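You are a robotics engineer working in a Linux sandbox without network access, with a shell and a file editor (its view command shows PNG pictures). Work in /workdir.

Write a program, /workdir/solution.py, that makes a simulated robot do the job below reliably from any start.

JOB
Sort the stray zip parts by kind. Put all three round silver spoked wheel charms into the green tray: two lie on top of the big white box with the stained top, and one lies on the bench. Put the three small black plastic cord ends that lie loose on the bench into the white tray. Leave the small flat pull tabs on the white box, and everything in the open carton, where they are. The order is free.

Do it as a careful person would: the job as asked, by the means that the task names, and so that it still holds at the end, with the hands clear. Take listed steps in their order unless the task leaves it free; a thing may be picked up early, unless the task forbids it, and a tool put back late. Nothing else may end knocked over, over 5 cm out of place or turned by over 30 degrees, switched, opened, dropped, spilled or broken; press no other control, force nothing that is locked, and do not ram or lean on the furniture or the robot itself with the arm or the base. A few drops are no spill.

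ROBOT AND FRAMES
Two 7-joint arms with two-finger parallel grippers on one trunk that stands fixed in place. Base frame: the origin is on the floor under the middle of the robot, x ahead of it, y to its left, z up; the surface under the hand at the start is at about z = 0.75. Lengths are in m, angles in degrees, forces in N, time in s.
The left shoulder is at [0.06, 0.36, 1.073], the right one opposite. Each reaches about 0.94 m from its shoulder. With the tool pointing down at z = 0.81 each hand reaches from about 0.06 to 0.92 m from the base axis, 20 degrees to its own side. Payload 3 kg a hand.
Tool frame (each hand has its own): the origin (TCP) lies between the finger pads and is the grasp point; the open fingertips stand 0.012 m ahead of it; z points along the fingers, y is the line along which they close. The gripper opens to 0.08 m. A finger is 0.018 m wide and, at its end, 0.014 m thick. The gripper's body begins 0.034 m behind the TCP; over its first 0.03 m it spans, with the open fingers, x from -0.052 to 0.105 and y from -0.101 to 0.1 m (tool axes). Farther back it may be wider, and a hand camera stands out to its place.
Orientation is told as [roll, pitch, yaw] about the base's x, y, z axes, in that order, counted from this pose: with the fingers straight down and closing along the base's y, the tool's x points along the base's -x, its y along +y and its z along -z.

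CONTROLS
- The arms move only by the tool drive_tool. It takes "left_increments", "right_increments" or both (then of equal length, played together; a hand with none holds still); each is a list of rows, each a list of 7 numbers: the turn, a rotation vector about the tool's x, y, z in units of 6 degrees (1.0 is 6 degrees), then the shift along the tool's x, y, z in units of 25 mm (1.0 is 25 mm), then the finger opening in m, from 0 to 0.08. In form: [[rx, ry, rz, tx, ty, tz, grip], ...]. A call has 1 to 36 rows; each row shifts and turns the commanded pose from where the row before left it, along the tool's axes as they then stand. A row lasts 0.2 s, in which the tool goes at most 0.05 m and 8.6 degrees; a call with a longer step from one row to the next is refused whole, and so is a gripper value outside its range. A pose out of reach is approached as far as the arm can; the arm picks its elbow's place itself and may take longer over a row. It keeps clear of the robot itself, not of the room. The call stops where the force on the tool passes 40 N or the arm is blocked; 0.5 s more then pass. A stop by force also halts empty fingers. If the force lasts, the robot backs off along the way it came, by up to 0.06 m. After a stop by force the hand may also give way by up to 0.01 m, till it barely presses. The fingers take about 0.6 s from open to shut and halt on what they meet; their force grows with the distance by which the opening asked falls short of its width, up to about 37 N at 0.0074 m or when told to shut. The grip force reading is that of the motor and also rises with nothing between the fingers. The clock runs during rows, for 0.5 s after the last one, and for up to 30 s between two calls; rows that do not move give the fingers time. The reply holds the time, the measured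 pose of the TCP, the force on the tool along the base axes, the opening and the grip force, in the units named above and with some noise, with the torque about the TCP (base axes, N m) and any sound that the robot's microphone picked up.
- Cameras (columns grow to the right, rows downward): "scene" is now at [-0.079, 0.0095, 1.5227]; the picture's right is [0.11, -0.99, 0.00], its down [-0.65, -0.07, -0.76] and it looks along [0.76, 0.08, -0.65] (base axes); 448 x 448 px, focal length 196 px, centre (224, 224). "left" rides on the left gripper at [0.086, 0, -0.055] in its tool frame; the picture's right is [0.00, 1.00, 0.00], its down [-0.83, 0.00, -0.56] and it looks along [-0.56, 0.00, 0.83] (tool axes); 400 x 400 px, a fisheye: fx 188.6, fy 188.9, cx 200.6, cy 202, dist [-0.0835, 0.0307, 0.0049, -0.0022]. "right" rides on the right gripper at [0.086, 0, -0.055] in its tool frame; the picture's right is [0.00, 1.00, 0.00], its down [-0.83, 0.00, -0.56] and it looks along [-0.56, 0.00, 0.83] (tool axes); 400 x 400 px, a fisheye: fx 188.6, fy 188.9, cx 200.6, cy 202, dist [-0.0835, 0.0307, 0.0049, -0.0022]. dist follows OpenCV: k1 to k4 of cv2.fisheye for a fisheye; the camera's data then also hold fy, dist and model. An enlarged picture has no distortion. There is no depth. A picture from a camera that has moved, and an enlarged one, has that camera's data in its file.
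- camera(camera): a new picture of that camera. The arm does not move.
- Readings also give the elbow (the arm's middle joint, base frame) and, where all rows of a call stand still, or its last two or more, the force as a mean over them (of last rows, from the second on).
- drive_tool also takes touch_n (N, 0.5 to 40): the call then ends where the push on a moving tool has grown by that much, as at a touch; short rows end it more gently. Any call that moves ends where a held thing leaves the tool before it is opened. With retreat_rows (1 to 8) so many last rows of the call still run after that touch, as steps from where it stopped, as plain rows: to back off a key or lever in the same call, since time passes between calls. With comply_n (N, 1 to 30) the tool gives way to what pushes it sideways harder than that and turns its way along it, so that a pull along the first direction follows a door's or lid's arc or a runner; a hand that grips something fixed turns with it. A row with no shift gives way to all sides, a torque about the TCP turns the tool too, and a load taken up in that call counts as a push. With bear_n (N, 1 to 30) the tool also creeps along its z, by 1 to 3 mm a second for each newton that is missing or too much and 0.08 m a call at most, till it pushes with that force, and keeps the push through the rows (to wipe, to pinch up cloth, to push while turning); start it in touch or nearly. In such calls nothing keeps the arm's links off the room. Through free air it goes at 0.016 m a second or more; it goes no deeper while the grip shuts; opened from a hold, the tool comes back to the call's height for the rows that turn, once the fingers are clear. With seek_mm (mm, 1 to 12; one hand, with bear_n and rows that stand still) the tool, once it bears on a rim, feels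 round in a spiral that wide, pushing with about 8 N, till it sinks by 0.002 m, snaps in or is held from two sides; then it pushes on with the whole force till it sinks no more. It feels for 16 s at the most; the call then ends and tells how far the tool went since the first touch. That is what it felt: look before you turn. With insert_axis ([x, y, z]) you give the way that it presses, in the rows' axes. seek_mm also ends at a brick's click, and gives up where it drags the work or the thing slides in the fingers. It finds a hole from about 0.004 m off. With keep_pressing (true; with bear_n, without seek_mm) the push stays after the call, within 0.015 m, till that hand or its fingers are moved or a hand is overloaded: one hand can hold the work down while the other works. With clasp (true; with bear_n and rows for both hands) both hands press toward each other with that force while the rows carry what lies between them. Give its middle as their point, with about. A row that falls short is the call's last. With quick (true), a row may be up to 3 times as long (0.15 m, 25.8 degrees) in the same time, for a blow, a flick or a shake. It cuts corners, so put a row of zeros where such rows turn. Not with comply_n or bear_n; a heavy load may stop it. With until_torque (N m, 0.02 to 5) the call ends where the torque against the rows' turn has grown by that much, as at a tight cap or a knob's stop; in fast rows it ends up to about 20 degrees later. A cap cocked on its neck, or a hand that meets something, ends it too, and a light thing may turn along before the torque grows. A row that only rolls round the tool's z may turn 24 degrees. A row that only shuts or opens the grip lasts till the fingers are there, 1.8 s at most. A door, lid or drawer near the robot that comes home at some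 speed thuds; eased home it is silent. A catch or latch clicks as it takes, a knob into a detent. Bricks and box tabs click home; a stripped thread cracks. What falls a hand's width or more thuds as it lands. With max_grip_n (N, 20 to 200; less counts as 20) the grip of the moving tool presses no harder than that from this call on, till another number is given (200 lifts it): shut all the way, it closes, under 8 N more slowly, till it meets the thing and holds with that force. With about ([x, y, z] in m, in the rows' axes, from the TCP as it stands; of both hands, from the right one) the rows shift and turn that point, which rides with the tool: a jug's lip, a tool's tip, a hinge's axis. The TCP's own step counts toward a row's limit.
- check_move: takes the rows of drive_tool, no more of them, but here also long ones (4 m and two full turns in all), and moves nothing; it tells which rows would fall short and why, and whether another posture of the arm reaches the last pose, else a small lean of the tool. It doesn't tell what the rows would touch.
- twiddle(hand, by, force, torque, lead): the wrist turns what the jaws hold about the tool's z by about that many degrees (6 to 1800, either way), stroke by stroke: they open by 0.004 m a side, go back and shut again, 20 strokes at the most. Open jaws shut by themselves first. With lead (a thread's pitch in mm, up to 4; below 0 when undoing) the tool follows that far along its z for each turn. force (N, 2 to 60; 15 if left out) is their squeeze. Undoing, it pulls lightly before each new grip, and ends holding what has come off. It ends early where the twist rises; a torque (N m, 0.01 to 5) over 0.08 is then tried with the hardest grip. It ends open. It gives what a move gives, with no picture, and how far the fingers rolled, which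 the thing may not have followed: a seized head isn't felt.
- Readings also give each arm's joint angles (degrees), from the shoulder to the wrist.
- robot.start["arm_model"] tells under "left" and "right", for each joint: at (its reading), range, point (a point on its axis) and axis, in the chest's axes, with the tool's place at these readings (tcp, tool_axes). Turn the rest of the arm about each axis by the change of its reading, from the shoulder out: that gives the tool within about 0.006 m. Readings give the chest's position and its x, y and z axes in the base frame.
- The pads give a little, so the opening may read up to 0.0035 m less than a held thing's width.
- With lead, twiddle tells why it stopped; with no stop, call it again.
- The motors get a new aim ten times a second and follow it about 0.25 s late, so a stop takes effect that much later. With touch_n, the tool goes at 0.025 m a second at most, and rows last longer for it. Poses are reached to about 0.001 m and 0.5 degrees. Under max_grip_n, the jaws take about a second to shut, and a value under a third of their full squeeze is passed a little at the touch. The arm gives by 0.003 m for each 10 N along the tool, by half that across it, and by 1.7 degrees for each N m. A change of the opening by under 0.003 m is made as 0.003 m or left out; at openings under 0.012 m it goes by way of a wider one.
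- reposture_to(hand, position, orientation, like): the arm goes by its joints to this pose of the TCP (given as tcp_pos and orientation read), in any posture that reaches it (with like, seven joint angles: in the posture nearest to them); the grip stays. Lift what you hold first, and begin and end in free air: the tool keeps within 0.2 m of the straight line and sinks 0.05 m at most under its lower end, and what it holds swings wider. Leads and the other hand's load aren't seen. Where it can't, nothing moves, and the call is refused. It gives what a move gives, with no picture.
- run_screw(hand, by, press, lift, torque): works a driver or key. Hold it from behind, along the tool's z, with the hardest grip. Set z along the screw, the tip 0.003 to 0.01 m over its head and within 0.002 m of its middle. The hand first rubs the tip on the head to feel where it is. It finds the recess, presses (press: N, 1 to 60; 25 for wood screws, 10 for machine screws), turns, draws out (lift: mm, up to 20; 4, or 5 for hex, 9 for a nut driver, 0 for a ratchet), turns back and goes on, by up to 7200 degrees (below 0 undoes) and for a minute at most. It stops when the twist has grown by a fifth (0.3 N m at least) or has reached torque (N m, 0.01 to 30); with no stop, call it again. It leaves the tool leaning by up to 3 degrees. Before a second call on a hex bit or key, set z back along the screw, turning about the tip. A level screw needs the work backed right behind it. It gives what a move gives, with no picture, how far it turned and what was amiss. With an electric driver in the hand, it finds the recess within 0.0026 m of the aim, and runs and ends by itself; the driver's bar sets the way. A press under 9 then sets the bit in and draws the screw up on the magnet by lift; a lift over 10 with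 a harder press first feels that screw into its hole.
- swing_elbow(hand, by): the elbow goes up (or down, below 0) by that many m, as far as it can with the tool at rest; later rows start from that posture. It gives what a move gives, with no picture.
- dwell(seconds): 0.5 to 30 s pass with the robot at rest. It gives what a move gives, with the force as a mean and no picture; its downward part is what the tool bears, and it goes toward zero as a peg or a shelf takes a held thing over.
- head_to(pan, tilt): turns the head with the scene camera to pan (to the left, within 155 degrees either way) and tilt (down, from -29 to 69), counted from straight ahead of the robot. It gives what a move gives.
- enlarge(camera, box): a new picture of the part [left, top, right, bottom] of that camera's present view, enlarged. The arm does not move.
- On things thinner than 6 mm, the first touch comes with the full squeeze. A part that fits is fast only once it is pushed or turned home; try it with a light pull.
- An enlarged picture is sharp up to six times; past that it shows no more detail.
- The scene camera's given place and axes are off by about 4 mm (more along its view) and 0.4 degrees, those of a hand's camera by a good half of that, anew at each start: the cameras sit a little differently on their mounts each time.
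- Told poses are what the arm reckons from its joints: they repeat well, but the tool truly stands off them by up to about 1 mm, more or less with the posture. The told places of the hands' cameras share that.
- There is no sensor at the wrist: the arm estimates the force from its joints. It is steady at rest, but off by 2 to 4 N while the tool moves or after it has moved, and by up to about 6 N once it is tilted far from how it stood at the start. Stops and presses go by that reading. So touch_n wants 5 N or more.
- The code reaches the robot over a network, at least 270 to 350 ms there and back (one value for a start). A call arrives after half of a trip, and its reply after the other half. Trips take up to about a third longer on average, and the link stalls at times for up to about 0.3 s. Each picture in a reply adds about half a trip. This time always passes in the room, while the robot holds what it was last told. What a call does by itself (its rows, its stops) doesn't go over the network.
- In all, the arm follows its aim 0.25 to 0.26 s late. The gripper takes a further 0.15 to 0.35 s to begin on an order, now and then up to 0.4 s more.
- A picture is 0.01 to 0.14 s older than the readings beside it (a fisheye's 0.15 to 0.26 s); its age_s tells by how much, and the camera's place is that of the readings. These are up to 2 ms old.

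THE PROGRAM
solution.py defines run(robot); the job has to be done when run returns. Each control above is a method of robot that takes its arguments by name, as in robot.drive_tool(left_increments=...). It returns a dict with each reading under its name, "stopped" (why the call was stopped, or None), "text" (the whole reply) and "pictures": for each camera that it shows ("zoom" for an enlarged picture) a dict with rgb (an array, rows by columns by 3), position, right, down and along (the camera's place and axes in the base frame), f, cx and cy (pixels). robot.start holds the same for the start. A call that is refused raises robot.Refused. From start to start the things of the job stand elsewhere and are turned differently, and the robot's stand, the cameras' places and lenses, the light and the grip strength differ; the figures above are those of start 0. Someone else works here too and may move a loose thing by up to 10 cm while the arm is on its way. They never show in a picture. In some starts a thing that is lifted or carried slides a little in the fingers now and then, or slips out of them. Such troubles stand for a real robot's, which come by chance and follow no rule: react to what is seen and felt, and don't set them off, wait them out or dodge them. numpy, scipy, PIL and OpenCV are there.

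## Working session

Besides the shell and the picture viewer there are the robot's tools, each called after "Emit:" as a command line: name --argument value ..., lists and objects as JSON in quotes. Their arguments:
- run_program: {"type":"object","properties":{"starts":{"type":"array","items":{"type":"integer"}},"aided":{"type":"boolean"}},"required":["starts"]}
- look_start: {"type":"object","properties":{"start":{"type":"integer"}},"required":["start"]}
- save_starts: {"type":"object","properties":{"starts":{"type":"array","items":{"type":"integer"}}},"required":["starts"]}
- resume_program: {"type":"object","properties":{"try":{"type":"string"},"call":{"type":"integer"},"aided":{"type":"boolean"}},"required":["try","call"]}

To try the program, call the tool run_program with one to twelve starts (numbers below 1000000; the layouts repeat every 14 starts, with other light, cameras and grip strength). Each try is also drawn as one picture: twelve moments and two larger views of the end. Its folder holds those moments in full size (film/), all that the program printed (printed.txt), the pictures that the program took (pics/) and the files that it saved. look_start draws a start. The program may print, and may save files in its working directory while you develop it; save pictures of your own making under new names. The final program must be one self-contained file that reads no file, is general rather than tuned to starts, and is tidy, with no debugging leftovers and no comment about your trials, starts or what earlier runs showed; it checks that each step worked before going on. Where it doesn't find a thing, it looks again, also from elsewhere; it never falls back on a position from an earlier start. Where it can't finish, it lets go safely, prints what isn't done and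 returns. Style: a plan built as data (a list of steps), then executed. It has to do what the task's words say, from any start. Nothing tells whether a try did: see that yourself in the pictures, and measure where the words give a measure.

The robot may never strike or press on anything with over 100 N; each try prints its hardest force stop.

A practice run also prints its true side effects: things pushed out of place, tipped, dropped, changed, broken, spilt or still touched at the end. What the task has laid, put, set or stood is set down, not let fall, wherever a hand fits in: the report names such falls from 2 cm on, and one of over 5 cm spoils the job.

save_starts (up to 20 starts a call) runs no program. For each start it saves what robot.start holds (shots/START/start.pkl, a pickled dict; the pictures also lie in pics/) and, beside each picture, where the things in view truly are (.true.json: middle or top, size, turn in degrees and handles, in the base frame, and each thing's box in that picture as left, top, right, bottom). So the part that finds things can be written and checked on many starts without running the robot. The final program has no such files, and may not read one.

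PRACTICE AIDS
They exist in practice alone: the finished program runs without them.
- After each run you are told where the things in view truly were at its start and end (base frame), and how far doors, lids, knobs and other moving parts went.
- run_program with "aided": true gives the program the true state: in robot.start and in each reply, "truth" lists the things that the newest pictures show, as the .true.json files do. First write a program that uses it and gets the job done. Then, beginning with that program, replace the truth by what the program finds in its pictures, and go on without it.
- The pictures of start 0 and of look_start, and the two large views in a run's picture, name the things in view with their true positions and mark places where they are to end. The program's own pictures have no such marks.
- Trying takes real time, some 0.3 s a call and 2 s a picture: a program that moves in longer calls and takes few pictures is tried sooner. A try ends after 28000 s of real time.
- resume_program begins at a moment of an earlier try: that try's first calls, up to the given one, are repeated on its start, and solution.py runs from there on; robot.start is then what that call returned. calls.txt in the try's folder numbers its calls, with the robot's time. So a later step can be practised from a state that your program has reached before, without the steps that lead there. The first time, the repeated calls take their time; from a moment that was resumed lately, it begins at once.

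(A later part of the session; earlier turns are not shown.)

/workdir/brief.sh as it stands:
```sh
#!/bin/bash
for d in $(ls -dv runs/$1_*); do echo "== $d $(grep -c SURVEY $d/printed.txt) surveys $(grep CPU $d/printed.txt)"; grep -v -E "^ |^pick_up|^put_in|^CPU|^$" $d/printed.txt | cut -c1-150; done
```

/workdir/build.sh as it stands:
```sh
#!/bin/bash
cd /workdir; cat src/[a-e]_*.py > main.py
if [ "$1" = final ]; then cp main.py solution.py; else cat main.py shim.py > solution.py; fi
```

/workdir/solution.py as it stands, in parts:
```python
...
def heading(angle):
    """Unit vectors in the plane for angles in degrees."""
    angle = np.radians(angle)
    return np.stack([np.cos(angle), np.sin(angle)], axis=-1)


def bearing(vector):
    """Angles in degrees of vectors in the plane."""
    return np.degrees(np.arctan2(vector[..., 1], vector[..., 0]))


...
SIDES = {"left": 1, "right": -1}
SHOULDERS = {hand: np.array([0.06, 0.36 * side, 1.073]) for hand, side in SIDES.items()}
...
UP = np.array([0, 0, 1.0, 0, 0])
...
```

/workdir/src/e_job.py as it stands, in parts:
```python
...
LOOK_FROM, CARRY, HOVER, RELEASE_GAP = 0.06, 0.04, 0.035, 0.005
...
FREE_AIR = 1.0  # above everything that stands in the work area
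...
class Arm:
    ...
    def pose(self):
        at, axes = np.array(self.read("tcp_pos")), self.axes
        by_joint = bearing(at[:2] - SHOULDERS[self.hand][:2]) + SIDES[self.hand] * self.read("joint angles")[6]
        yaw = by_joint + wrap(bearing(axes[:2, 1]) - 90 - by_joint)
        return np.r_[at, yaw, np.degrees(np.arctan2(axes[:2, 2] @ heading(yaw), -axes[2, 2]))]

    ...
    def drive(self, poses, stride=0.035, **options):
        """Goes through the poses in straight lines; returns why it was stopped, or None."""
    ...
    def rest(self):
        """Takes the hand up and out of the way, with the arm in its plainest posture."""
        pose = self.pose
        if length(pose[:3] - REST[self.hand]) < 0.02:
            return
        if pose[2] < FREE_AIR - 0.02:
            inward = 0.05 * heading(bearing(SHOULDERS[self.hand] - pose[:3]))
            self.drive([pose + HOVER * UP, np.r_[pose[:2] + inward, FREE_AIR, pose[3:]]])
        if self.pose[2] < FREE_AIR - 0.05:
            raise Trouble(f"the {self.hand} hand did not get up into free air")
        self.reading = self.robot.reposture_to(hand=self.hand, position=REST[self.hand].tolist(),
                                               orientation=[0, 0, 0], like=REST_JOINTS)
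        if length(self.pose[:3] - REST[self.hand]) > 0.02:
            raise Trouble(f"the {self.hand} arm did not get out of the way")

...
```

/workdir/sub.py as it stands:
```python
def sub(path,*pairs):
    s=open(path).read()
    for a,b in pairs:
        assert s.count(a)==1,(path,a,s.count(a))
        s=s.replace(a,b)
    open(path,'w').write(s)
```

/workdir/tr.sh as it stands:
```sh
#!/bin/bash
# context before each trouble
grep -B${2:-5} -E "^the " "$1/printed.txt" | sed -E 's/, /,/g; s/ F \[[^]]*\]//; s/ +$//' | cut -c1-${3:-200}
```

```bash
cd /workdir; ./brief.sh 016 | grep -v NUDGE; grep -c NUDGE runs/016*/printed.txt; for s in 88 89; do echo == $s; ./tr.sh runs/016_start$s 5 200; done | head -60
```

```text
== runs/016_start84 2 surveys CPU 135 WALL 485
done: the charms are in the green tray and the cord ends in the white tray
== runs/016_start86 2 surveys CPU 139 WALL 511
done: the charms are in the green tray and the cord ends in the white tray
== runs/016_start88 3 surveys CPU 196 WALL 644
the green tray is not where it was
sliding the wheel charm closer
done: the charms are in the green tray and the cord ends in the white tray
== runs/016_start89 4 surveys CPU 180 WALL 612
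the wheel charm slipped out of the left hand
the left arm was stopped in row 1 (left hand): the held thing left the tool; the commanded pose is now the measured one
the wheel charm slipped out of the left hand
done: the charms are in the green tray and the cord ends in the white tray
== runs/016_start91 3 surveys CPU 155 WALL 531
it found no way there; nothing moved
done: the charms are in the green tray and the cord ends in the white tray
== runs/016_start95 2 surveys CPU 123 WALL 461
done: the charms are in the green tray and the cord ends in the white tray
runs/016_start84/printed.txt:12
runs/016_start86/printed.txt:12
runs/016_start88/printed.txt:12
runs/016_start89/printed.txt:12
runs/016_start91/printed.txt:12
runs/016_start95/printed.txt:12
== 88
   #23 t76.0 l 15 - [0.5627,0.2534,0.8081] [0.0,0.1,-72.0] w 0.0318 e 0.37 q [-11,24,21,133,-20,25,-46]
  LOOK #24 2.7s [0.5454 0.3083] []
   #25 t80.6 l swing - [0.5626,0.253,0.808] [0.0,0.1,-72.0] w 0.0318 e 0.37 q [-11,24,21,133,-20,25,-45]
   #26 t82.5 l 5 - [0.5633,0.2537,0.8698] [0.1,12.1,-72.0] w 0.0318 e 0.351 q [-7,17,21,129,-24,44,-40]
  LOOK #27 2.7s [0.5454 0.3083] []
the green tray is not where it was
== 89
   #20 t68.0 l 2 - [0.6494,-0.0756,0.762] [-0.3,-0.1,-42.3] w 0.0316 e 0.209 q [25,59,15,76,-17,48,3]
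   #21 t69.5 l 3 - [0.649,-0.0753,0.7963] [0.0,-0.4,-42.3] w 0.0316 e 0.214 q [25,54,16,78,-17,49,3]
put_in_tray: wheel charm,left hand
NUDGE green tray [0.569 0.214] [-0.067  0.004]
   #22 t72.5 l 12 - [0.5905,0.0138,0.797] [0.0,0.0,-64.7] w 0.0113 e 0.27 q [14,40,20,107,-22,37,-18] stopped in row 5 (left hand): the held thing left the tool
the wheel charm slipped out of the left hand
--
  LOOK #99 2.8s [0.5042 0.2155] [('greeny',0.5612,0.2155,77,0.75,0.9),('wheelm',0.5632,0.2318,0,0.754,0.64),('wheelm',0.5511,0.1869,0,0.754,0.54)]
   #100 t297.9 l 15 - [0.6186,0.2055,0.8078] [0.2,12.1,-10.0] w 0.0312 e 0.278 q [22,34,-7,110,7,48,1]
  LOOK #101 3.0s [0.5612 0.2155] [('greeny',0.5677,0.217,77,0.75,0.9),('cord d',0.5757,0.0848,82,0.75,0.72),('wheelm',0.5696,0.2322,0,0.754,0.64),('wheelm',0.559,0.1863,0,0.754,0.54)]
  MOVE [0.5866,0.2122,0.7688,-13.0,-12.0] 0.0316 5.64 None
   #102 t303.7 l 1 - [0.5858,0.2128,0.8041] [-0.2,11.7,-12.9] w 0.025 e 0.283 q [22,30,-7,118,6,44,-2] stopped in row 1 (left hand): the held thing left the tool
the left arm was stopped in row 1 (left hand): the held thing left the tool; the commanded pose is now the measured one
   #103 t307.6 l 11 - [0.4993,-0.0004,0.7966] [0.0,0.2,-13.3] w 0.0 e 0.209 q [42,30,-2,122,3,28,24]
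the wheel charm slipped out of the left hand
```

```bash
cd /workdir && sed -E 's/, /,/g; s/ F \[[^]]*\]//; s/ +$//' runs/016_start91/printed.txt | grep -B7 -A8 "no way" | cut -c1-200; grep -l "no way" runs/*/printed.txt; grep -n -i "refus\|no way" runs/016_start91/calls.txt | cut -c1-300
```

```text
   #29 t85.5 r 2 - [0.5275,0.238,0.7685] [0.1,-0.1,81.8] w 0.0363 e -0.131 q [42,64,15,66,-17,53,-22]
   #30 t87.1 r 4 - [0.5276,0.2379,0.8131] [0.1,-0.1,81.8] w 0.0363 e -0.138 q [41,58,16,68,-16,56,-22]
   #31 t90.1 r 10 - [0.4895,0.3079,0.8692] [0.0,12.3,137.4] w 0.0363 e -0.085 q [53,70,18,38,-29,78,-70]
  LOOK #32 2.9s [0.5327 0.2683] [('greeny',0.5337,0.2693,82,0.75,0.93),('wheelm',0.5282,0.2389,0,0.754,0.58)]
pick_up: wheel charm,left hand
NUDGE wheel charm [0.781 0.059] [ 0.084 -0.048]
   #33 t95.4 r 6 - [0.4628,0.2663,0.9996] [0.0,12.4,137.4] w 0.0363 e -0.137 q [47,45,21,65,-27,78,-67]
it found no way there; nothing moved
   #34 t98.5 r repos - [0.5197,-0.3002,1.28] [0.2,0.1,0.1] w 0.0363 e -0.36 q [7,-16,0,105,0,91,7]
   #42 t120.0 r 24 - [0.8127,-0.0324,1.0094] [0.1,12.3,159.1] w 0.0363 e -0.235 q [20,59,15,39,-22,75,-128]
  SURVEY 14.9s [('whitex',0.8717,-0.0493,-3,0.75,0.58),('carton',0.869,-0.3396,-3,0.75,1.0),('greeny',0.5295,0.2695,82,0.75,0.93),('whitey',0.51,-0.045,74,0.75,0.93)]
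   parts [('cord d',0.5965,0.1224,-159,0.75,0.74),('cord d',0.6489,-0.0031,137,0.75,0.71),('cord d',0.6067,-0.239,141,0.75,0.71),('wheelm',0.5249,0.2393,0,0.754,0.7),('wheelm',0.8879,-0.0129,0,0.84,0.
   tabs [(0.8417,-0.1683,160,0.84,0.73),(0.9037,-0.1183,10,0.84,0.72),(0.9007,-0.1433,60,0.84,0.63)]
pick_up: wheel charm,left hand
NUDGE wheel charm [0.781 0.059] [ 0.062 -0.066]
   #44 t135.1 r repos - [0.5201,-0.2997,1.28] [-0.1,-0.1,0.0] w 0.0363 e -0.36 q [7,-16,0,105,0,91,7]
runs/016_start91/printed.txt
```

```bash
cd /workdir && python - <<'E'
from sub import sub
sub('src/e_job.py',
('''            inward = 0.05 * heading(bearing(SHOULDERS[self.hand] - pose[:3]))
            self.drive([pose + HOVER * UP, np.r_[pose[:2] + inward, FREE_AIR, pose[3:]]])
''','''            x, y = pose[:2] + 0.05 * heading(bearing(SHOULDERS[self.hand] - pose[:3]))
            y = SIDES[self.hand] * max(SIDES[self.hand] * y, -0.1)  # out from under the other hand
            self.drive([pose + HOVER * UP, np.r_[x, y, FREE_AIR, pose[3:]]])
'''))
E
./build.sh final; awk 'length>115{print FILENAME":"FNR": "length}' solution.py; python -c "import solution"; wc -l solution.py; grep -n -E "#|open\(|pickle|truth|import" solution.py | grep -v -- "------"; sed -n '/^class Job/,$p' solution.py | sed -n '125,300p'
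```

```text
1162 solution.py
7:from dataclasses import dataclass, field, replace
9:import cv2
10:import numpy as np
11:from scipy import ndimage
12:from scipy.spatial.transform import Rotation
22:SHAPES = {  # length, width, height, corner radius
30:    TUB: (0.190, 0.340, 0.055, 0.010),  # with its open lid
109:FINGERTIP = 0.012  # how far the fingertips stand ahead of the TCP
237:    if thing.kind in TRAYS:  # either edge of the rim may be the clearer one
355:    misses: list = field(default_factory=list)  # poses at which a pinch has failed
426:# A pose is [x, y, z, yaw, tilt]. The jaws always close along a level line, square to the heading
427:# `yaw`. The fingers lean toward that heading by `tilt`; the hand's camera rides on the other side.
434:WRIST_TURNS = (-192, 97)  # what the last joint may do, within its range
439:BEYOND_VIEW = 0.058  # how far the fingers stand beyond the spot that their camera sees best
633:                                       [0.006, 0.013, 0.016])  # how far from the charm's middle the finger presses
642:    ranks = np.unique(np.geomspace(1, max(np.isfinite(costs).sum(), 1), 50).astype(int))  # mostly the cheaper ones
740:FREE_AIR = 1.0  # above everything that stands in the work area
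741:LEVEL_AXES = np.diag([-1.0, 1.0, -1.0])  # the tool's axes at roll, pitch and yaw 0
841:            y = SIDES[self.hand] * max(SIDES[self.hand] * y, -0.1)  # out from under the other hand
865:BOX_SPOTS = [(-0.04, 0.06), (0.06, 0.06), (0.06, -0.06), (-0.04, -0.06)]  # in the axes of the box
866:BENCH_SPOTS = [(0.44, 0.3), (0.62, 0.3), (0.62, 0.1), (0.44, 0.1)]  # on the left; mirrored for the right
1045:            if tray.outline_distance(part.xy) < 0.055:  # its rim may be in the fingers' way
        """The arm of that hand, once the other one is out of its way."""
        for other in self.arms.values():
            if other.hand != hand:
                other.rest()
        return self.arms[hand]

    def come_down(self, arm, move, tolerance):
        """Lowers the hand to the move's pose, and backs off if it meets something on the way."""
        above = move.pose + HOVER * UP
        if not arm.load:
            arm.grip = move.opening
        if length((arm.pose - above)[3:]) > 15:
            self.travel(arm, above)
        else:
            arm.go(above)
        high = arm.lower_onto(move.pose)
        if high > tolerance:
            arm.go(arm.pose + HOVER * UP)
            raise Trouble(f"the {arm.hand} hand met something {high * 1000:.0f} mm above its aim")

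    def approach(self, arm, part):
        """Returns the move that pinches a part, after sliding it closer with a fingertip if need be."""
        for _ in range(5):
            move = self.aim(arm, part, lambda: plan_approach(self.scene, arm.hand, part, arm.pose[3]))
            if move.shift is None:
                return move
            print(f"sliding the {part.kind} closer")
            self.come_down(arm, move, 0.003)
            pressing = np.r_[move.pose[:2], arm.pose[2] - 0.0015, move.pose[3:]]
            arm.drive([pressing, pressing + np.r_[move.shift, 0, 0, 0]], 0.004)
            arm.go(arm.pose + HOVER * UP)
            part.xy = part.xy + move.shift
        raise Trouble(f"the {part.kind} does not come within reach")

    # ------------------------------------------------------------------ the plan's actions

    def pick_up(self, hand, part):
        arm = self.use(hand)
        for tray in self.scene.trays.values():
            if tray.outline_distance(part.xy) < 0.055:  # its rim may be in the fingers' way
                self.look_from_above(arm, tray.xy, BENCH)
        move = self.approach(arm, part)
        self.misses.append(move.pose)
        self.come_down(arm, move, 0.7 * SHAPES[part.kind][2])
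        arm.set_jaws(0)
        long, wide = SHAPES[part.kind][:2]
        if not wide - 0.004 < arm.width < long + 0.003:
            arm.set_jaws(move.opening)
            arm.go(arm.pose + HOVER * UP)
            raise Trouble(f"the jaws did not close on the {part.kind}")
        arm.load = load_of(part, arm.pose, arm.width)
        self.scene.parts.remove(part)
        arm.go(arm.pose + HOVER * UP, stride=0.012)
        self.misses.pop()

    def put_in_tray(self, hand, part):
        arm, tray = self.arms[hand], self.scene.trays[GOALS[part.kind]]
        move = self.aim(arm, tray, lambda: plan_release(self.scene, hand, arm.load, tray, arm.pose[3]))
        self.come_down(arm, move, 0.015)
        self.let_go(arm, BENCH + TRAY_FLOOR)
        if part not in self.look_from_above(arm, tray.xy, BENCH) or not self.scene.in_its_tray(part):
            raise Trouble(f"the {part.kind} is not to be seen in the {tray.kind}")

    def put_on_bench(self, hand, part):
        arm = self.arms[hand]
        move = plan_release(self.scene, hand, arm.load, None, arm.pose[3])
        if not move:
            raise Trouble(f"there is no free spot on the bench for the {part.kind}")
        self.travel(arm, move.pose + HOVER * UP)
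        self.come_down(arm, move, 0.03)
        self.let_go(arm, BENCH)
        if part not in self.look_from_above(arm, part.xy, BENCH):
            raise Trouble(f"the {part.kind} is not to be seen on the bench")

    def let_go(self, arm, floor):
        """Eases off, opens the jaws a little, notes where the part lies, and lifts the hand."""
        load, arm.load = arm.load, None
        arm.drive([arm.pose + 0.002 * UP])
        arm.set_jaws(load.width + RELEASE_GAP)
        load.part.xy, load.part.foot = placed(arm.pose, load.points).mean(0)[:2], floor
        self.scene.parts.append(load.part)
        arm.go(arm.pose + (HOVER + 0.01) * UP, stride=0.015)

    # ------------------------------------------------------------------ planning and running

    def steps_for(self, part):
        """The steps that take a part to its tray, or to where the other hand gets it, and if they seem doable."""
        scene, choices = self.scene, []
        for hand in SIDES:
            move = plan_approach(scene, hand, part, 0)
            if not move:
                choices.append((np.inf, hand != nearer_hand(part.xy), hand, "put_in_tray"))
                continue
            load = load_of(part, move.pose, SHAPES[part.kind][1])
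            release = plan_release(scene, hand, load, scene.trays[GOALS[part.kind]], move.pose[3])
            cost = move.cost + (release.cost if release else 100)
            choices.append((cost, False, hand, "put_in_tray" if release else "put_on_bench"))
        cost, _, hand, put_down = min(choices)
        return [Step("pick_up", hand, part), Step(put_down, hand, part)], np.isfinite(cost)

    def make_plan(self):
        """The list of steps: charms before cord ends, near before far, and the doubtful ones last."""
        strays = sorted(self.scene.strays(), key=lambda part: (part.kind != CHARM, part.foot, part.xy[0]))
        chains = sorted(map(self.steps_for, strays), key=lambda chain: not chain[1])
        return [step for steps, _ in chains for step in steps]

    def execute(self, plan):
        for step in plan:
            print(f"{step.action}: {step.part.kind}, {step.hand} hand")
            getattr(self, step.action)(step.hand, step.part)

    def attempt(self, action, *arguments):
        """Carries out an action; tells what went wrong, and returns whether it went well."""
        try:
            action(*arguments)
        except (Trouble, self.robot.Refused) as trouble:
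            print(trouble)
            return False
        return True

    def put_down_here(self, arm):
        arm.drive([np.r_[arm.pose[:2], BENCH, arm.pose[3:]]], 0.003, touch_n=6)
        self.let_go(arm, BENCH)

    def empty_hands(self):
        """Sets down whatever is still held: on free bench or, failing that, right below the hand."""
        for arm in self.arms.values():
            if arm.load:
                self.attempt(self.put_on_bench, arm.hand, arm.load.part)
            if arm.load:
                self.attempt(self.put_down_here, arm)

    def left_to_do(self):
        """For each kind that is not all in its tray, how many are lacking."""
        parts = self.scene.parts if self.scene else []
        home = [part.kind for part in parts if self.scene.in_its_tray(part)]
        return {kind: PARTS_OF_A_KIND - home.count(kind) for kind in GOALS if home.count(kind) < PARTS_OF_A_KIND}

    def run(self):
        idle_rounds = 0
        for number in range(MOST_ROUNDS):
            plan = self.make_plan() if self.attempt(self.survey, HEAD_POSES[number % len(HEAD_POSES)]) else []
            idle_rounds = 0 if plan else idle_rounds + 1
            if not self.left_to_do() or idle_rounds == len(HEAD_POSES):
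                break
            self.attempt(self.execute, plan)
            self.empty_hands()
        for arm in self.arms.values():
            self.attempt(arm.rest)
        for kind, count in self.left_to_do().items():
            print(f"not done: {count} of the {kind}s not seen in the {GOALS[kind]}")
        if not self.left_to_do():
            print("done: the charms are in the green tray and the cord ends in the white tray")


def run(robot):
    Job(robot).run()
```

Emit:
run_program --starts '[100,101,102,103,104,105,106,107,108,109,110,111]' --aided false

```text
start 100: the program ran to its end; ended at 412 s after 156 calls; force stops 0; side effects: none; picture: runs/017_start100/film.png
truly, at the start (base frame, m): wheel charm middle [0.77, -0.122, 0.842], turned -176.0 degrees; green sorting tray middle [0.567, 0.138, 0.763], turned 5.0 degrees; wheel charm middle [0.921, -0.072, 0.842], turned 68.0 degrees; wheel charm middle [0.573, 0.044, 0.752], turned 17.0 degrees; cord end middle [0.619, 0.004, 0.755], turned 175.0 degrees; white sorting tray middle [0.607, -0.143, 0.763], turned -173.0 degrees; cord end middle [0.552, -0.034, 0.755], turned 13.0 degrees; cord end middle [0.65, -0.064, 0.755], turned 170.0 degrees; roll of small bags middle [0.726, 0.246, 0.773], turned 4.0 degrees; roll of small bags middle [0.725, 0.264, 0.773], turned 4.0 degrees; roll of small bags middle [0.722, 0.237, 0.761], turned 4.0 degrees; roll of small bags middle [0.72, 0.255, 0.761], turned 4.0 degrees; roll of small bags middle [0.723, 0.298, 0.773], turned 4.0 degrees; roll of small bags middle [0.722, 0.272, 0.761], turned 4.0 degrees; zip pull tab middle [0.809, -0.424, 0.766], turned -115.0 degrees; roll of small bags middle [0.723, 0.289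, 0.761], turned 4.0 degrees
truly, at the end (base frame, m): wheel charm middle [0.535, 0.136, 0.756], turned -94.0 degrees; green sorting tray middle [0.567, 0.138, 0.763], turned 5.0 degrees; wheel charm middle [0.568, 0.138, 0.758], turned 17.0 degrees; wheel charm middle [0.599, 0.142, 0.756], turned 78.0 degrees; cord end middle [0.64, -0.139, 0.759], turned 172.0 degrees; white sorting tray middle [0.607, -0.143, 0.763], turned -173.0 degrees; cord end middle [0.578, -0.147, 0.759], turned 7.0 degrees; cord end middle [0.608, -0.144, 0.759], turned 88.0 degrees
truly, parts that move: tape reel turns from 0 (shut) to 360 (open) degrees: -0 at the start, -0 to -0 on the way, -0 at the end
pick_up: wheel charm, left hand
put_in_tray: wheel charm, left hand
pick_up: wheel charm, right hand
put_in_tray: wheel charm, right hand
pick_up: wheel charm, right hand
put_in_tray: wheel charm, right hand
pick_up: cord end, right hand
put_in_tray: cord end, right hand
pick_up: cord end, right hand
put_in_tray: cord end, right hand
pick_up: cord end, left hand
the jaws did not close on the cord end
pick_up: cord end, right hand
put_in_tray: cord end, right hand
done: the charms are in the green tray and the cord ends in the white tray

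start 101: the program ran to its end; ended at 355 s after 138 calls; force stops 0; side effects: none; picture: runs/017_start101/film.png
truly, at the start (base frame, m): wheel charm middle [0.771, -0.137, 0.842], turned -62.0 degrees; green sorting tray middle [0.496, 0.304, 0.763], turned 132.0 degrees; wheel charm middle [0.848, -0.13, 0.842], turned -98.0 degrees; wheel charm middle [0.628, 0.176, 0.752], turned 153.0 degrees; cord end middle [0.613, -0.116, 0.755], turned 15.0 degrees; white sorting tray middle [0.501, -0.092, 0.763], turned -91.0 degrees; cord end middle [0.516, 0.095, 0.755], turned 125.0 degrees; cord end middle [0.652, 0.052, 0.755], turned 42.0 degrees; roll of small bags middle [0.726, 0.246, 0.773], turned 4.0 degrees; roll of small bags middle [0.725, 0.263, 0.773], turned 4.0 degrees; roll of small bags middle [0.723, 0.297, 0.773], turned 4.0 degrees; roll of small bags middle [0.72, 0.254, 0.761], turned 4.0 degrees; roll of small bags middle [0.722, 0.237, 0.761], turned 4.0 degrees; roll of small bags middle [0.722, 0.272, 0.761], turned 4.0 degrees; roll of small bags middle [0.72, 0.332, 0.773], turned 4.0 degrees; roll of small bags middle [0.723, 0.289, 0.761], turned 4.0 degrees
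truly, at the end (base frame, m): wheel charm middle [0.478, 0.328, 0.756], turned 133.0 degrees; green sorting tray middle [0.496, 0.304, 0.763], turned 132.0 degrees; wheel charm middle [0.484, 0.291, 0.756], turned -34.0 degrees; wheel charm middle [0.519, 0.281, 0.756], turned 87.0 degrees; cord end middle [0.502, -0.061, 0.759], turned 74.0 degrees; white sorting tray middle [0.501, -0.092, 0.763], turned -91.0 degrees; cord end middle [0.503, -0.123, 0.759], turned 105.0 degrees; cord end middle [0.519, -0.093, 0.759], turned 14.0 degrees
pick_up: wheel charm, left hand
put_in_tray: wheel charm, left hand
pick_up: wheel charm, right hand
put_in_tray: wheel charm, right hand
pick_up: wheel charm, left hand
sliding the wheel charm closer
put_in_tray: wheel charm, left hand
pick_up: cord end, left hand
put_in_tray: cord end, left hand
pick_up: cord end, right hand
put_in_tray: cord end, right hand
pick_up: cord end, right hand
put_in_tray: cord end, right hand
done: the charms are in the green tray and the cord ends in the white tray

start 102: the program ran to its end; ended at 354 s after 140 calls; force stops 0; side effects: none; picture: runs/017_start102/film.png
truly, at the start (base frame, m): wheel charm middle [0.867, 0.007, 0.842], turned 94.0 degrees; green sorting tray middle [0.556, 0.211, 0.763], turned -72.0 degrees; wheel charm middle [0.905, -0.127, 0.842], turned 180.0 degrees; wheel charm middle [0.703, -0.082, 0.752], turned -95.0 degrees; cord end middle [0.59, 0.077, 0.755], turned -98.0 degrees; white sorting tray middle [0.626, -0.145, 0.763], turned 90.0 degrees; cord end middle [0.611, 0.003, 0.755], turned -114.0 degrees; cord end middle [0.627, 0.042, 0.755], turned -156.0 degrees; roll of small bags middle [0.773, 0.297, 0.773],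 turned 4.0 degrees; roll of small bags middle [0.77, 0.332, 0.773], turned 4.0 degrees; roll of small bags middle [0.775, 0.263, 0.773], turned 4.0 degrees; roll of small bags middle [0.776, 0.246, 0.773], turned 4.0 degrees; roll of small bags middle [0.766, 0.323, 0.761], turned 4.0 degrees; roll of small bags middle [0.77, 0.306, 0.761], turned 4.0 degrees; roll of small bags middle [0.772, 0.272, 0.761], turned 4.0 degrees; roll of small bags middle [0.773, 0.289, 0.761], turned 4.0 degrees
truly, at the end (base frame, m): wheel charm middle [0.548, 0.239, 0.756], turned -143.0 degrees; green sorting tray middle [0.556, 0.211, 0.763], turned -71.0 degrees; wheel charm middle [0.538, 0.208, 0.758], turned 166.0 degrees; wheel charm middle [0.568, 0.179, 0.756], turned 169.0 degrees; cord end middle [0.629, -0.114, 0.759], turned -104.0 degrees; white sorting tray middle [0.626, -0.145, 0.763], turned 90.0 degrees; cord end middle [0.635, -0.171, 0.759], turned -105.0 degrees; cord end middle [0.611, -0.147, 0.759], turned -165.0 degrees
pick_up: wheel charm, left hand
put_in_tray: wheel charm, left hand
pick_up: wheel charm, left hand
put_in_tray: wheel charm, left hand
pick_up: wheel charm, right hand
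sliding the wheel charm closer
put_in_tray: wheel charm, right hand
pick_up: cord end, right hand
put_in_tray: cord end, right hand
pick_up: cord end, right hand
put_in_tray: cord end, right hand
pick_up: cord end, right hand
put_in_tray: cord end, right hand
done: the charms are in the green tray and the cord ends in the white tray

start 103: the program ran to its end; ended at 336 s after 131 calls; force stops 0; side effects: none; picture: runs/017_start103/film.png
truly, at the start (base frame, m): wheel charm middle [0.783, 0.033, 0.842], turned -6.0 degrees; green sorting tray middle [0.565, 0.218, 0.763], turned -103.0 degrees; wheel charm middle [0.779, -0.045, 0.842], turned -122.0 degrees; wheel charm middle [0.651, -0.075, 0.752], turned 137.0 degrees; cord end middle [0.574, 0.082, 0.755], turned 75.0 degrees; white sorting tray middle [0.606, -0.22, 0.763], turned -125.0 degrees; cord end middle [0.641, -0.042, 0.755], turned -26.0 degrees; cord end middle [0.623, 0.009, 0.755], turned 80.0 degrees; roll of small bags middle [0.726, 0.246, 0.773], turned 4.0 degrees; roll of small bags middle [0.725, 0.263, 0.773], turned 4.0 degrees; roll of small bags middle [0.723, 0.297, 0.773], turned 4.0 degrees; roll of small bags middle [0.72, 0.254, 0.761], turned 4.0 degrees; roll of small bags middle [0.722, 0.237, 0.761], turned 4.0 degrees; roll of small bags middle [0.72, 0.332, 0.773], turned 4.0 degrees; roll of small bags middle [0.722, 0.272, 0.761], turned 4.0 degrees; roll of small bags middle [0.723, 0.289, 0.761], turned 4.0 degrees
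truly, at the end (base frame, m): wheel charm middle [0.572, 0.251, 0.759], turned -104.0 degrees; green sorting tray middle [0.565, 0.218, 0.763], turned -103.0 degrees; wheel charm middle [0.57, 0.23, 0.756], turned -89.0 degrees; wheel charm middle [0.558, 0.188, 0.756], turned 77.0 degrees; cord end middle [0.588, -0.244, 0.759], turned 40.0 degrees; white sorting tray middle [0.606, -0.22, 0.763], turned -125.0 degrees; cord end middle [0.619, -0.189, 0.759], turned 25.0 degrees
pick_up: wheel charm, left hand
put_in_tray: wheel charm, left hand
pick_up: wheel charm, right hand
put_in_tray: wheel charm, right hand
pick_up: wheel charm, left hand
put_in_tray: wheel charm, left hand
pick_up: cord end, right hand
put_in_tray: cord end, right hand
pick_up: cord end, right hand
put_in_tray: cord end, right hand
pick_up: cord end, right hand
put_in_tray: cord end, right hand
done: the charms are in the green tray and the cord ends in the white tray

start 104: the program ran to its end; ended at 346 s after 137 calls; force stops 0; side effects: none; picture: runs/017_start104/film.png
truly, at the start (base frame, m): wheel charm middle [0.946, -0.148, 0.842], turned -29.0 degrees; green sorting tray middle [0.508, 0.201, 0.763], turned 161.0 degrees; wheel charm middle [0.779, -0.104, 0.842], turned 85.0 degrees; wheel charm middle [0.632, 0.088, 0.752], turned 139.0 degrees; cord end middle [0.533, 0.103, 0.755], turned -104.0 degrees; white sorting tray middle [0.578, -0.23, 0.763], turned 42.0 degrees; cord end middle [0.559, 0.068, 0.755], turned -107.0 degrees; cord end middle [0.52, -0.013, 0.755], turned -123.0 degrees; roll of small bags middle [0.726, 0.246, 0.773], turned 4.0 degrees; roll of small bags middle [0.725, 0.263, 0.773], turned 4.0 degrees;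 roll of small bags middle [0.723, 0.297, 0.773], turned 4.0 degrees; roll of small bags middle [0.72, 0.254, 0.761], turned 4.0 degrees; roll of small bags middle [0.722, 0.237, 0.761], turned 4.0 degrees; roll of small bags middle [0.722, 0.272, 0.761], turned 4.0 degrees; roll of small bags middle [0.72, 0.332, 0.773], turned 4.0 degrees; roll of small bags middle [0.723, 0.289, 0.761], turned 4.0 degrees
truly, at the end (base frame, m): wheel charm middle [0.509, 0.202, 0.758], turned -12.0 degrees; green sorting tray middle [0.508, 0.201, 0.763], turned 161.0 degrees; wheel charm middle [0.48, 0.21, 0.756], turned 124.0 degrees; wheel charm middle [0.54, 0.191, 0.756], turned 125.0 degrees; cord end middle [0.602, -0.21, 0.759], turned -153.0 degrees; white sorting tray middle [0.578, -0.23, 0.763], turned 42.0 degrees; cord end middle [0.567, -0.216, 0.759], turned -62.0 degrees; cord end middle [0.558, -0.249, 0.759], turned 58.0 degrees
truly, parts that move: tape reel turns from 0 (shut) to 360 (open) degrees: -0 at the start, -0 to -0 on the way, -0 at the end
pick_up: wheel charm, left hand
put_in_tray: wheel charm, left hand
pick_up: wheel charm, right hand
put_in_tray: wheel charm, right hand
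pick_up: wheel charm, right hand
sliding the wheel charm closer
put_in_tray: wheel charm, right hand
pick_up: cord end, right hand
put_in_tray: cord end, right hand
pick_up: cord end, right hand
put_in_tray: cord end, right hand
pick_up: cord end, right hand
put_in_tray: cord end, right hand
done: the charms are in the green tray and the cord ends in the white tray

start 105: the program ran to its end; ended at 330 s after 139 calls; force stops 0; side effects: none; picture: runs/017_start105/film.png
truly, at the start (base frame, m): green sorting tray middle [0.533, 0.27, 0.763], turned -98.0 degrees; wheel charm middle [0.778, 0.059, 0.842], turned -78.0 degrees; wheel charm middle [0.62, -0.087, 0.752], turned 45.0 degrees; cord end middle [0.612, -0.237, 0.755], turned -45.0 degrees; white sorting tray middle [0.516, -0.043, 0.763], turned 74.0 degrees; cord end middle [0.654, -0.001, 0.755], turned 123.0 degrees; cord end middle [0.6, 0.124, 0.755], turned 26.0 degrees; roll of small bags middle [0.726, 0.246, 0.773], turned 4.0 degrees; roll of small bags middle [0.725, 0.263, 0.773], turned 4.0 degrees; roll of small bags middle [0.723, 0.297, 0.773], turned 4.0 degrees; roll of small bags middle [0.722, 0.237, 0.761], turned 4.0 degrees; roll of small bags middle [0.72, 0.254, 0.761], turned 4.0 degrees; roll of small bags middle [0.722, 0.272, 0.761], turned 4.0 degrees; roll of small bags middle [0.72, 0.332, 0.773], turned 4.0 degrees; roll of small bags middle [0.723, 0.289, 0.761], turned 4.0 degrees; roll of small bags middle [0.72, 0.306, 0.761], turned 4.0 degrees
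truly, at the end (base frame, m): wheel charm middle [0.515, 0.273, 0.758], turned -83.0 degrees; green sorting tray middle [0.533, 0.27, 0.763], turned -98.0 degrees; wheel charm middle [0.536, 0.296, 0.756], turned -168.0 degrees; wheel charm middle [0.53, 0.241, 0.756], turned -25.0 degrees; cord end middle [0.525, -0.015, 0.759], turned 59.0 degrees; white sorting tray middle [0.516, -0.043, 0.763], turned 74.0 degrees; cord end middle [0.535, -0.049, 0.759], turned 163.0 degrees; cord end middle [0.509, -0.071, 0.759], turned -91.0 degrees
truly, parts that move: tape reel turns from 0 (shut) to 360 (open) degrees: -0 at the start, -0 to -0 on the way, -0 at the end
pick_up: wheel charm, right hand
put_in_tray: wheel charm, right hand
pick_up: wheel charm, left hand
put_in_tray: wheel charm, left hand
pick_up: wheel charm, right hand
put_in_tray: wheel charm, right hand
pick_up: cord end, right hand
put_in_tray: cord end, right hand
pick_up: cord end, right hand
put_in_tray: cord end, right hand
pick_up: cord end, left hand
put_in_tray: cord end, left hand
done: the charms are in the green tray and the cord ends in the white tray

start 106: the program ran to its end; ended at 344 s after 134 calls; force stops 0; side effects: none; picture: runs/017_start106/film.png
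truly, at the start (base frame, m): green sorting tray middle [0.511, 0.187, 0.763], turned 108.0 degrees; wheel charm middle [0.836, -0.06, 0.842], turned -38.0 degrees; wheel charm middle [0.641, -0.008, 0.752], turned -35.0 degrees; cord end middle [0.606, 0.106, 0.755], turned -41.0 degrees; white sorting tray middle [0.497, -0.174, 0.763], turned -48.0 degrees; cord end middle [0.649, -0.055, 0.755], turned 99.0 degrees; cord end middle [0.558, -0.016, 0.755], turned -156.0 degrees; roll of small bags middle [0.726, 0.246, 0.773], turned 4.0 degrees; roll of small bags middle [0.725, 0.264, 0.773], turned 4.0 degrees; roll of small bags middle [0.723, 0.298, 0.773], turned 4.0 degrees; roll of small bags middle [0.722, 0.237, 0.761], turned 4.0 degrees; roll of small bags middle [0.72, 0.255, 0.761], turned 4.0 degrees; roll of small bags middle [0.722, 0.272, 0.761], turned 4.0 degrees; roll of small bags middle [0.72, 0.332, 0.773], turned 4.0 degrees; roll of small bags middle [0.723, 0.289, 0.761], turned 4.0 degrees; roll of small bags middle [0.72, 0.306, 0.761], turned 4.0 degrees
truly, at the end (base frame, m): wheel charm middle [0.496, 0.181, 0.756], turned 31.0 degrees; green sorting tray middle [0.512, 0.188, 0.763], turned 107.0 degrees; wheel charm middle [0.502, 0.215, 0.756], turned -103.0 degrees; wheel charm middle [0.524, 0.156, 0.756], turned -79.0 degrees; cord end middle [0.516, -0.198, 0.759], turned -48.0 degrees; white sorting tray middle [0.497, -0.174, 0.763], turned -48.0 degrees; cord end middle [0.506, -0.168, 0.759], turned 147.0 degrees; cord end middle [0.473, -0.151, 0.759], turned 147.0 degrees
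pick_up: wheel charm, left hand
put_in_tray: wheel charm, left hand
pick_up: wheel charm, right hand
put_in_tray: wheel charm, right hand
pick_up: wheel charm, left hand
put_in_tray: wheel charm, left hand
pick_up: cord end, left hand
put_in_tray: cord end, left hand
pick_up: cord end, right hand
put_in_tray: cord end, right hand
pick_up: cord end, right hand
put_in_tray: cord end, right hand
done: the charms are in the green tray and the cord ends in the white tray

start 107: the program ran to its end; ended at 389 s after 152 calls; force stops 0; side effects: none; picture: runs/017_start107/film.png
truly, at the start (base frame, m): wheel charm middle [0.785, -0.107, 0.842], turned -30.0 degrees; green sorting tray middle [0.499, 0.164, 0.763], turned 141.0 degrees; wheel charm middle [0.834, -0.031, 0.842], turned -169.0 degrees; wheel charm middle [0.613, -0.157, 0.752], turned 168.0 degrees; cord end middle [0.536, -0.151, 0.755], turned -6.0 degrees; white sorting tray middle [0.57, -0.26, 0.763], turned 161.0 degrees; cord end middle [0.542, 0.065, 0.755], turned -43.0 degrees; roll of small bags middle [0.726, 0.246, 0.773], turned 4.0 degrees; roll of small bags middle [0.725, 0.263, 0.773], turned 4.0 degrees; roll of small bags middle [0.722, 0.237, 0.761], turned 4.0 degrees; roll of small bags middle [0.723, 0.297, 0.773], turned 4.0 degrees; roll of small bags middle [0.72, 0.254, 0.761], turned 4.0 degrees; roll of small bags middle [0.722, 0.272, 0.761], turned 4.0 degrees; roll of small bags middle [0.723, 0.289, 0.761], turned 4.0 degrees; roll of small bags middle [0.72, 0.332, 0.773], turned 4.0 degrees; roll of small bags middle [0.72, 0.306, 0.761], turned 4.0 degrees
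truly, at the end (base frame, m): wheel charm middle [0.522, 0.144, 0.756], turned 12.0 degrees; green sorting tray middle [0.499, 0.164, 0.763], turned 141.0 degrees; wheel charm middle [0.51, 0.178, 0.756], turned -129.0 degrees; wheel charm middle [0.475, 0.179, 0.756], turned 131.0 degrees; cord end middle [0.536, -0.248, 0.759], turned 176.0 degrees; white sorting tray middle [0.571, -0.26, 0.763], turned 161.0 degrees; cord end middle [0.597, -0.272, 0.759], turned -19.0 degrees; cord end middle [0.574, -0.244, 0.759], turned 71.0 degrees
pick_up: wheel charm, left hand
put_in_tray: wheel charm, left hand
pick_up: wheel charm, right hand
put_in_tray: wheel charm, right hand
pick_up: wheel charm, right hand
put_in_tray: wheel charm, right hand
pick_up: cord end, left hand
put_in_tray: cord end, left hand
pick_up: cord end, right hand
put_in_tray: cord end, right hand
pick_up: cord end, left hand
put_in_tray: cord end, left hand
done: the charms are in the green tray and the cord ends in the white tray

start 108: the program ran to its end; ended at 340 s after 134 calls; force stops 0; side effects: none; picture: runs/017_start108/film.png
truly, at the start (base frame, m): wheel charm middle [0.892, -0.089, 0.842], turned -46.0 degrees; green sorting tray middle [0.533, 0.243, 0.763], turned -53.0 degrees; wheel charm middle [0.819, -0.009, 0.842], turned -7.0 degrees; wheel charm middle [0.499, -0.185, 0.752], turned -19.0 degrees; cord end middle [0.515, -0.02, 0.755], turned -46.0 degrees; white sorting tray middle [0.626, -0.097, 0.763], turned 125.0 degrees; cord end middle [0.622, -0.197, 0.755], turned -36.0 degrees; cord end middle [0.56, 0.015, 0.755], turned -20.0 degrees; roll of small bags middle [0.723, 0.247, 0.773], turned 4.0 degrees; roll of small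 bags middle [0.72, 0.282, 0.773], turned 4.0 degrees; roll of small bags middle [0.725, 0.213, 0.773], turned 4.0 degrees; roll of small bags middle [0.726, 0.196, 0.773], turned 4.0 degrees; roll of small bags middle [0.716, 0.273, 0.761], turned 4.0 degrees; roll of small bags middle [0.714, 0.29, 0.761], turned 4.0 degrees; roll of small bags middle [0.72, 0.256, 0.761], turned 4.0 degrees; roll of small bags middle [0.722, 0.222, 0.761], turned 4.0 degrees
truly, at the end (base frame, m): wheel charm middle [0.516, 0.233, 0.756], turned -15.0 degrees; green sorting tray middle [0.533, 0.242, 0.763], turned -53.0 degrees; wheel charm middle [0.555, 0.215, 0.756], turned -53.0 degrees; wheel charm middle [0.519, 0.267, 0.756], turned -75.0 degrees; cord end middle [0.61, -0.072, 0.759], turned -55.0 degrees; white sorting tray middle [0.626, -0.097, 0.763], turned 125.0 degrees; cord end middle [0.614, -0.107, 0.759], turned 35.0 degrees; cord end middle [0.645, -0.12, 0.759], turned -40.0 degrees
truly, parts that move: tape reel turns from 0 (shut) to 360 (open) degrees: -0 at the start, -0 to -0 on the way, -0 at the end
pick_up: wheel charm, left hand
put_in_tray: wheel charm, left hand
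pick_up: wheel charm, right hand
put_in_tray: wheel charm, right hand
pick_up: wheel charm, right hand
put_in_tray: wheel charm, right hand
pick_up: cord end, right hand
put_in_tray: cord end, right hand
pick_up: cord end, left hand
put_in_tray: cord end, left hand
pick_up: cord end, right hand
put_in_tray: cord end, right hand
done: the charms are in the green tray and the cord ends in the white tray

start 109: the program ran to its end; ended at 897 s after 303 calls; force stops 0; side effects: none; picture: runs/017_start109/film.png
truly, at the start (base frame, m): green sorting tray middle [0.558, 0.243, 0.763], turned 75.0 degrees; wheel charm middle [0.882, -0.118, 0.842], turned 158.0 degrees; wheel charm middle [0.621, 0.09, 0.752], turned -136.0 degrees; cord end middle [0.547, 0.064, 0.755], turned 23.0 degrees; white sorting tray middle [0.513, -0.039, 0.763], turned 87.0 degrees; cord end middle [0.642, -0.004, 0.755], turned -62.0 degrees; cord end middle [0.59, -0.12, 0.755], turned -20.0 degrees; roll of small bags middle [0.72, 0.282, 0.773], turned 4.0 degrees; roll of small bags middle [0.723, 0.247, 0.773], turned 4.0 degrees; roll of small bags middle [0.714, 0.29, 0.761], turned 4.0 degrees; roll of small bags middle [0.716, 0.273, 0.761], turned 4.0 degrees; roll of small bags middle [0.725, 0.213, 0.773], turned 4.0 degrees; roll of small bags middle [0.716, 0.307, 0.761], turned 4.0 degrees; roll of small bags middle [0.72, 0.256, 0.761], turned 4.0 degrees; roll of small bags middle [0.726, 0.196, 0.773], turned 4.0 degrees; roll of small bags middle [0.717, 0.324, 0.761], turned 4.0 degrees
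truly, at the end (base frame, m): wheel charm middle [0.826, 0.076, 0.752], turned -130.0 degrees; green sorting tray middle [0.557, 0.241, 0.763], turned 75.0 degrees; wheel charm middle [0.566, 0.273, 0.756], turned 10.0 degrees; wheel charm middle [0.558, 0.226, 0.756], turned -127.0 degrees; cord end middle [0.514, -0.005, 0.759], turned -78.0 degrees; white sorting tray middle [0.513, -0.039, 0.763], turned 87.0 degrees; cord end middle [0.522, -0.043, 0.759], turned -32.0 degrees
truly, parts that move: tape reel turns from 0 (shut) to 360 (open) degrees: -0 at the start, -0 to -0 on the way, -0 at the end
pick_up: wheel charm, left hand
put_in_tray: wheel charm, left hand
pick_up: wheel charm, right hand
put_in_tray: wheel charm, right hand
pick_up: wheel charm, left hand
put_in_tray: wheel charm, left hand
the wheel charm slipped out of the left hand
pick_up: cord end, right hand
put_in_tray: cord end, right hand
pick_up: cord end, left hand
put_in_tray: cord end, left hand
pick_up: cord end, left hand
put_in_tray: cord end, left hand
pick_up: wheel charm, left hand
the left hand has no clear way to the wheel charm
pick_up: wheel charm, left hand
the left hand has no clear way to the wheel charm
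pick_up: wheel charm, left hand
the left hand has no clear way to the wheel charm
pick_up: wheel charm, left hand
the left hand has no clear way to the wheel charm
pick_up: wheel charm, left hand
the left hand has no clear way to the wheel charm
pick_up: wheel charm, left hand
the left hand has no clear way to the wheel charm
pick_up: wheel charm, left hand
the left hand has no clear way to the wheel charm
pick_up: wheel charm, left hand
the left hand has no clear way to the wheel charm
pick_up: wheel charm, left hand
the left hand has no clear way to the wheel charm
pick_up: wheel charm, left hand
the left hand has no clear way to the wheel charm
pick_up: wheel charm, left hand
the left hand has no clear way to the wheel charm
pick_up: wheel charm, left hand
the left hand has no clear way to the wheel charm
pick_up: wheel charm, left hand
the left hand has no clear way to the wheel charm
not done: 1 of the wheel charms not seen in the green tray

start 110: the program ran to its end; ended at 314 s after 131 calls; force stops 0; side effects: none; picture: runs/017_start110/film.png
truly, at the start (base frame, m): wheel charm middle [0.865, 0.029, 0.842], turned 60.0 degrees; green sorting tray middle [0.598, 0.164, 0.763], turned -169.0 degrees; wheel charm middle [0.902, -0.163, 0.842], turned 170.0 degrees; wheel charm middle [0.596, -0.076, 0.752], turned 15.0 degrees; white sorting tray middle [0.559, -0.299, 0.763], turned 11.0 degrees; cord end middle [0.57, 0.077, 0.755], turned -110.0 degrees; roll of small bags middle [0.776, 0.196, 0.773], turned 4.0 degrees; roll of small bags middle [0.775, 0.213, 0.773], turned 4.0 degrees; roll of small bags middle [0.773, 0.247, 0.773], turned 4.0 degrees; roll of small bags middle [0.77, 0.204, 0.761], turned 4.0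 degrees; roll of small bags middle [0.772, 0.187, 0.761], turned 4.0 degrees; roll of small bags middle [0.772, 0.222, 0.761], turned 4.0 degrees; roll of small bags middle [0.77, 0.282, 0.773], turned 4.0 degrees; roll of small bags middle [0.773, 0.239, 0.761], turned 4.0 degrees; roll of small bags middle [0.77, 0.256, 0.761], turned 4.0 degrees; roll of small bags middle [0.766, 0.273, 0.761], turned 4.0 degrees
truly, at the end (base frame, m): wheel charm middle [0.629, 0.168, 0.756], turned 82.0 degrees; green sorting tray middle [0.598, 0.162, 0.763], turned -169.0 degrees; wheel charm middle [0.597, 0.179, 0.756], turned 152.0 degrees; wheel charm middle [0.57, 0.156, 0.756], turned 22.0 degrees; cord end middle [0.528, -0.304, 0.759], turned -4.0 degrees; white sorting tray middle [0.559, -0.299, 0.763], turned 11.0 degrees; cord end middle [0.557, -0.29, 0.759], turned -169.0 degrees; cord end middle [0.59, -0.293, 0.759], turned -154.0 degrees
pick_up: wheel charm, left hand
put_in_tray: wheel charm, left hand
pick_up: wheel charm, left hand
put_in_tray: wheel charm, left hand
pick_up: wheel charm, right hand
put_in_tray: wheel charm, right hand
pick_up: cord end, right hand
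put_in_tray: cord end, right hand
pick_up: cord end, right hand
put_in_tray: cord end, right hand
pick_up: cord end, right hand
put_in_tray: cord end, right hand
done: the charms are in the green tray and the cord ends in the white tray

start 111: the program ran to its end; ended at 351 s after 137 calls; force stops 0; side effects: none; picture: runs/017_start111/film.png
truly, at the start (base frame, m): green sorting tray middle [0.52, 0.147, 0.763], turned -179.0 degrees; wheel charm middle [0.772, -0.001, 0.842], turned -98.0 degrees; wheel charm middle [0.512, 0.055, 0.752], turned 52.0 degrees; white sorting tray middle [0.616, -0.121, 0.763], turned -12.0 degrees; cord end middle [0.608, 0.193, 0.755], turned -59.0 degrees; cord end middle [0.57, 0.268, 0.755], turned 108.0 degrees; roll of small bags middle [0.725, 0.264, 0.773], turned 4.0 degrees; roll of small bags middle [0.726, 0.246, 0.773], turned 4.0 degrees; roll of small bags middle [0.723, 0.298, 0.773], turned 4.0 degrees; roll of small bags middle [0.72, 0.255, 0.761], turned 4.0 degrees; roll of small bags middle [0.72, 0.332, 0.773], turned 4.0 degrees; roll of small bags middle [0.722, 0.237, 0.761], turned 4.0 degrees; roll of small bags middle [0.722, 0.272, 0.761], turned 4.0 degrees; roll of small bags middle [0.723, 0.289, 0.761], turned 4.0 degrees; roll of small bags middle [0.72, 0.306, 0.761], turned 4.0 degrees; roll of small bags middle [0.716, 0.323, 0.761], turned 4.0 degrees
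truly, at the end (base frame, m): wheel charm middle [0.524, 0.144, 0.758], turned -137.0 degrees; green sorting tray middle [0.52, 0.147, 0.763], turned -179.0 degrees; wheel charm middle [0.489, 0.147, 0.756], turned -102.0 degrees; wheel charm middle [0.557, 0.146, 0.756], turned -9.0 degrees; cord end middle [0.621, -0.104, 0.759], turned -87.0 degrees; white sorting tray middle [0.617, -0.121, 0.763], turned -12.0 degrees; cord end middle [0.646, -0.128, 0.759], turned -104.0 degrees; cord end middle [0.587, -0.115, 0.759], turned 76.0 degrees
pick_up: wheel charm, left hand
put_in_tray: wheel charm, left hand
pick_up: wheel charm, right hand
put_in_tray: wheel charm, right hand
pick_up: wheel charm, left hand
put_in_tray: wheel charm, left hand
pick_up: cord end, left hand
put_in_tray: cord end, left hand
pick_up: cord end, right hand
put_in_tray: cord end, right hand
pick_up: cord end, left hand
put_in_tray: cord end, left hand
done: the charms are in the green tray and the cord ends in the white tray
```

```bash
cd /workdir && cp solution.py /tmp/solution_017.py && cp -r src /tmp/src_017; ls runs/017_start109/pics | tail -12; ls runs/017_start103/pics | tail -9; grep -n -i "left the tool" runs/017_start109/calls.txt | cut -c1-200; sed -n '50,66p' runs/017_start109/calls.txt | cut -c1-200
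```

```text
336_zoom.json
336_zoom.png
337_zoom.json
337_zoom.png
338_zoom.json
338_zoom.png
339_zoom.json
339_zoom.png
341_right.json
341_right.png
344_left.json
344_left.png
157_zoom.png
158_zoom.json
158_zoom.png
159_zoom.json
159_zoom.png
160_zoom.json
160_zoom.png
161_zoom.json
161_zoom.png
50 144.2 s camera
51 149.9 s drive_tool
52 153.2 s reposture_to
53 159.7 s drive_tool
54 160.0 s camera
55 164.6 s drive_tool
56 166.7 s drive_tool
57 169.2 s drive_tool
58 170.9 s drive_tool
59 172.4 s drive_tool
60 176.1 s drive_tool
61 178.1 s drive_tool
62 182.3 s reposture_to
63 183.9 s head_to
64 184.3 s camera
65 184.8 s enlarge
66 185.4 s enlarge
```

```bash
cd /workdir && python - <<'E'
import cv2,numpy as np
a=[cv2.resize(cv2.imread(p),(560,560)) for p in['runs/017_start109/pics/339_zoom.png','runs/017_start109/pics/344_left.png','runs/017_start103/pics/158_zoom.png','runs/017_start103/pics/157_zoom.png']]
cv2.imwrite('pics/v.png',np.vstack([np.hstack(a[:2]),np.hstack(a[2:])]))
E
```

```text
(no output)
```

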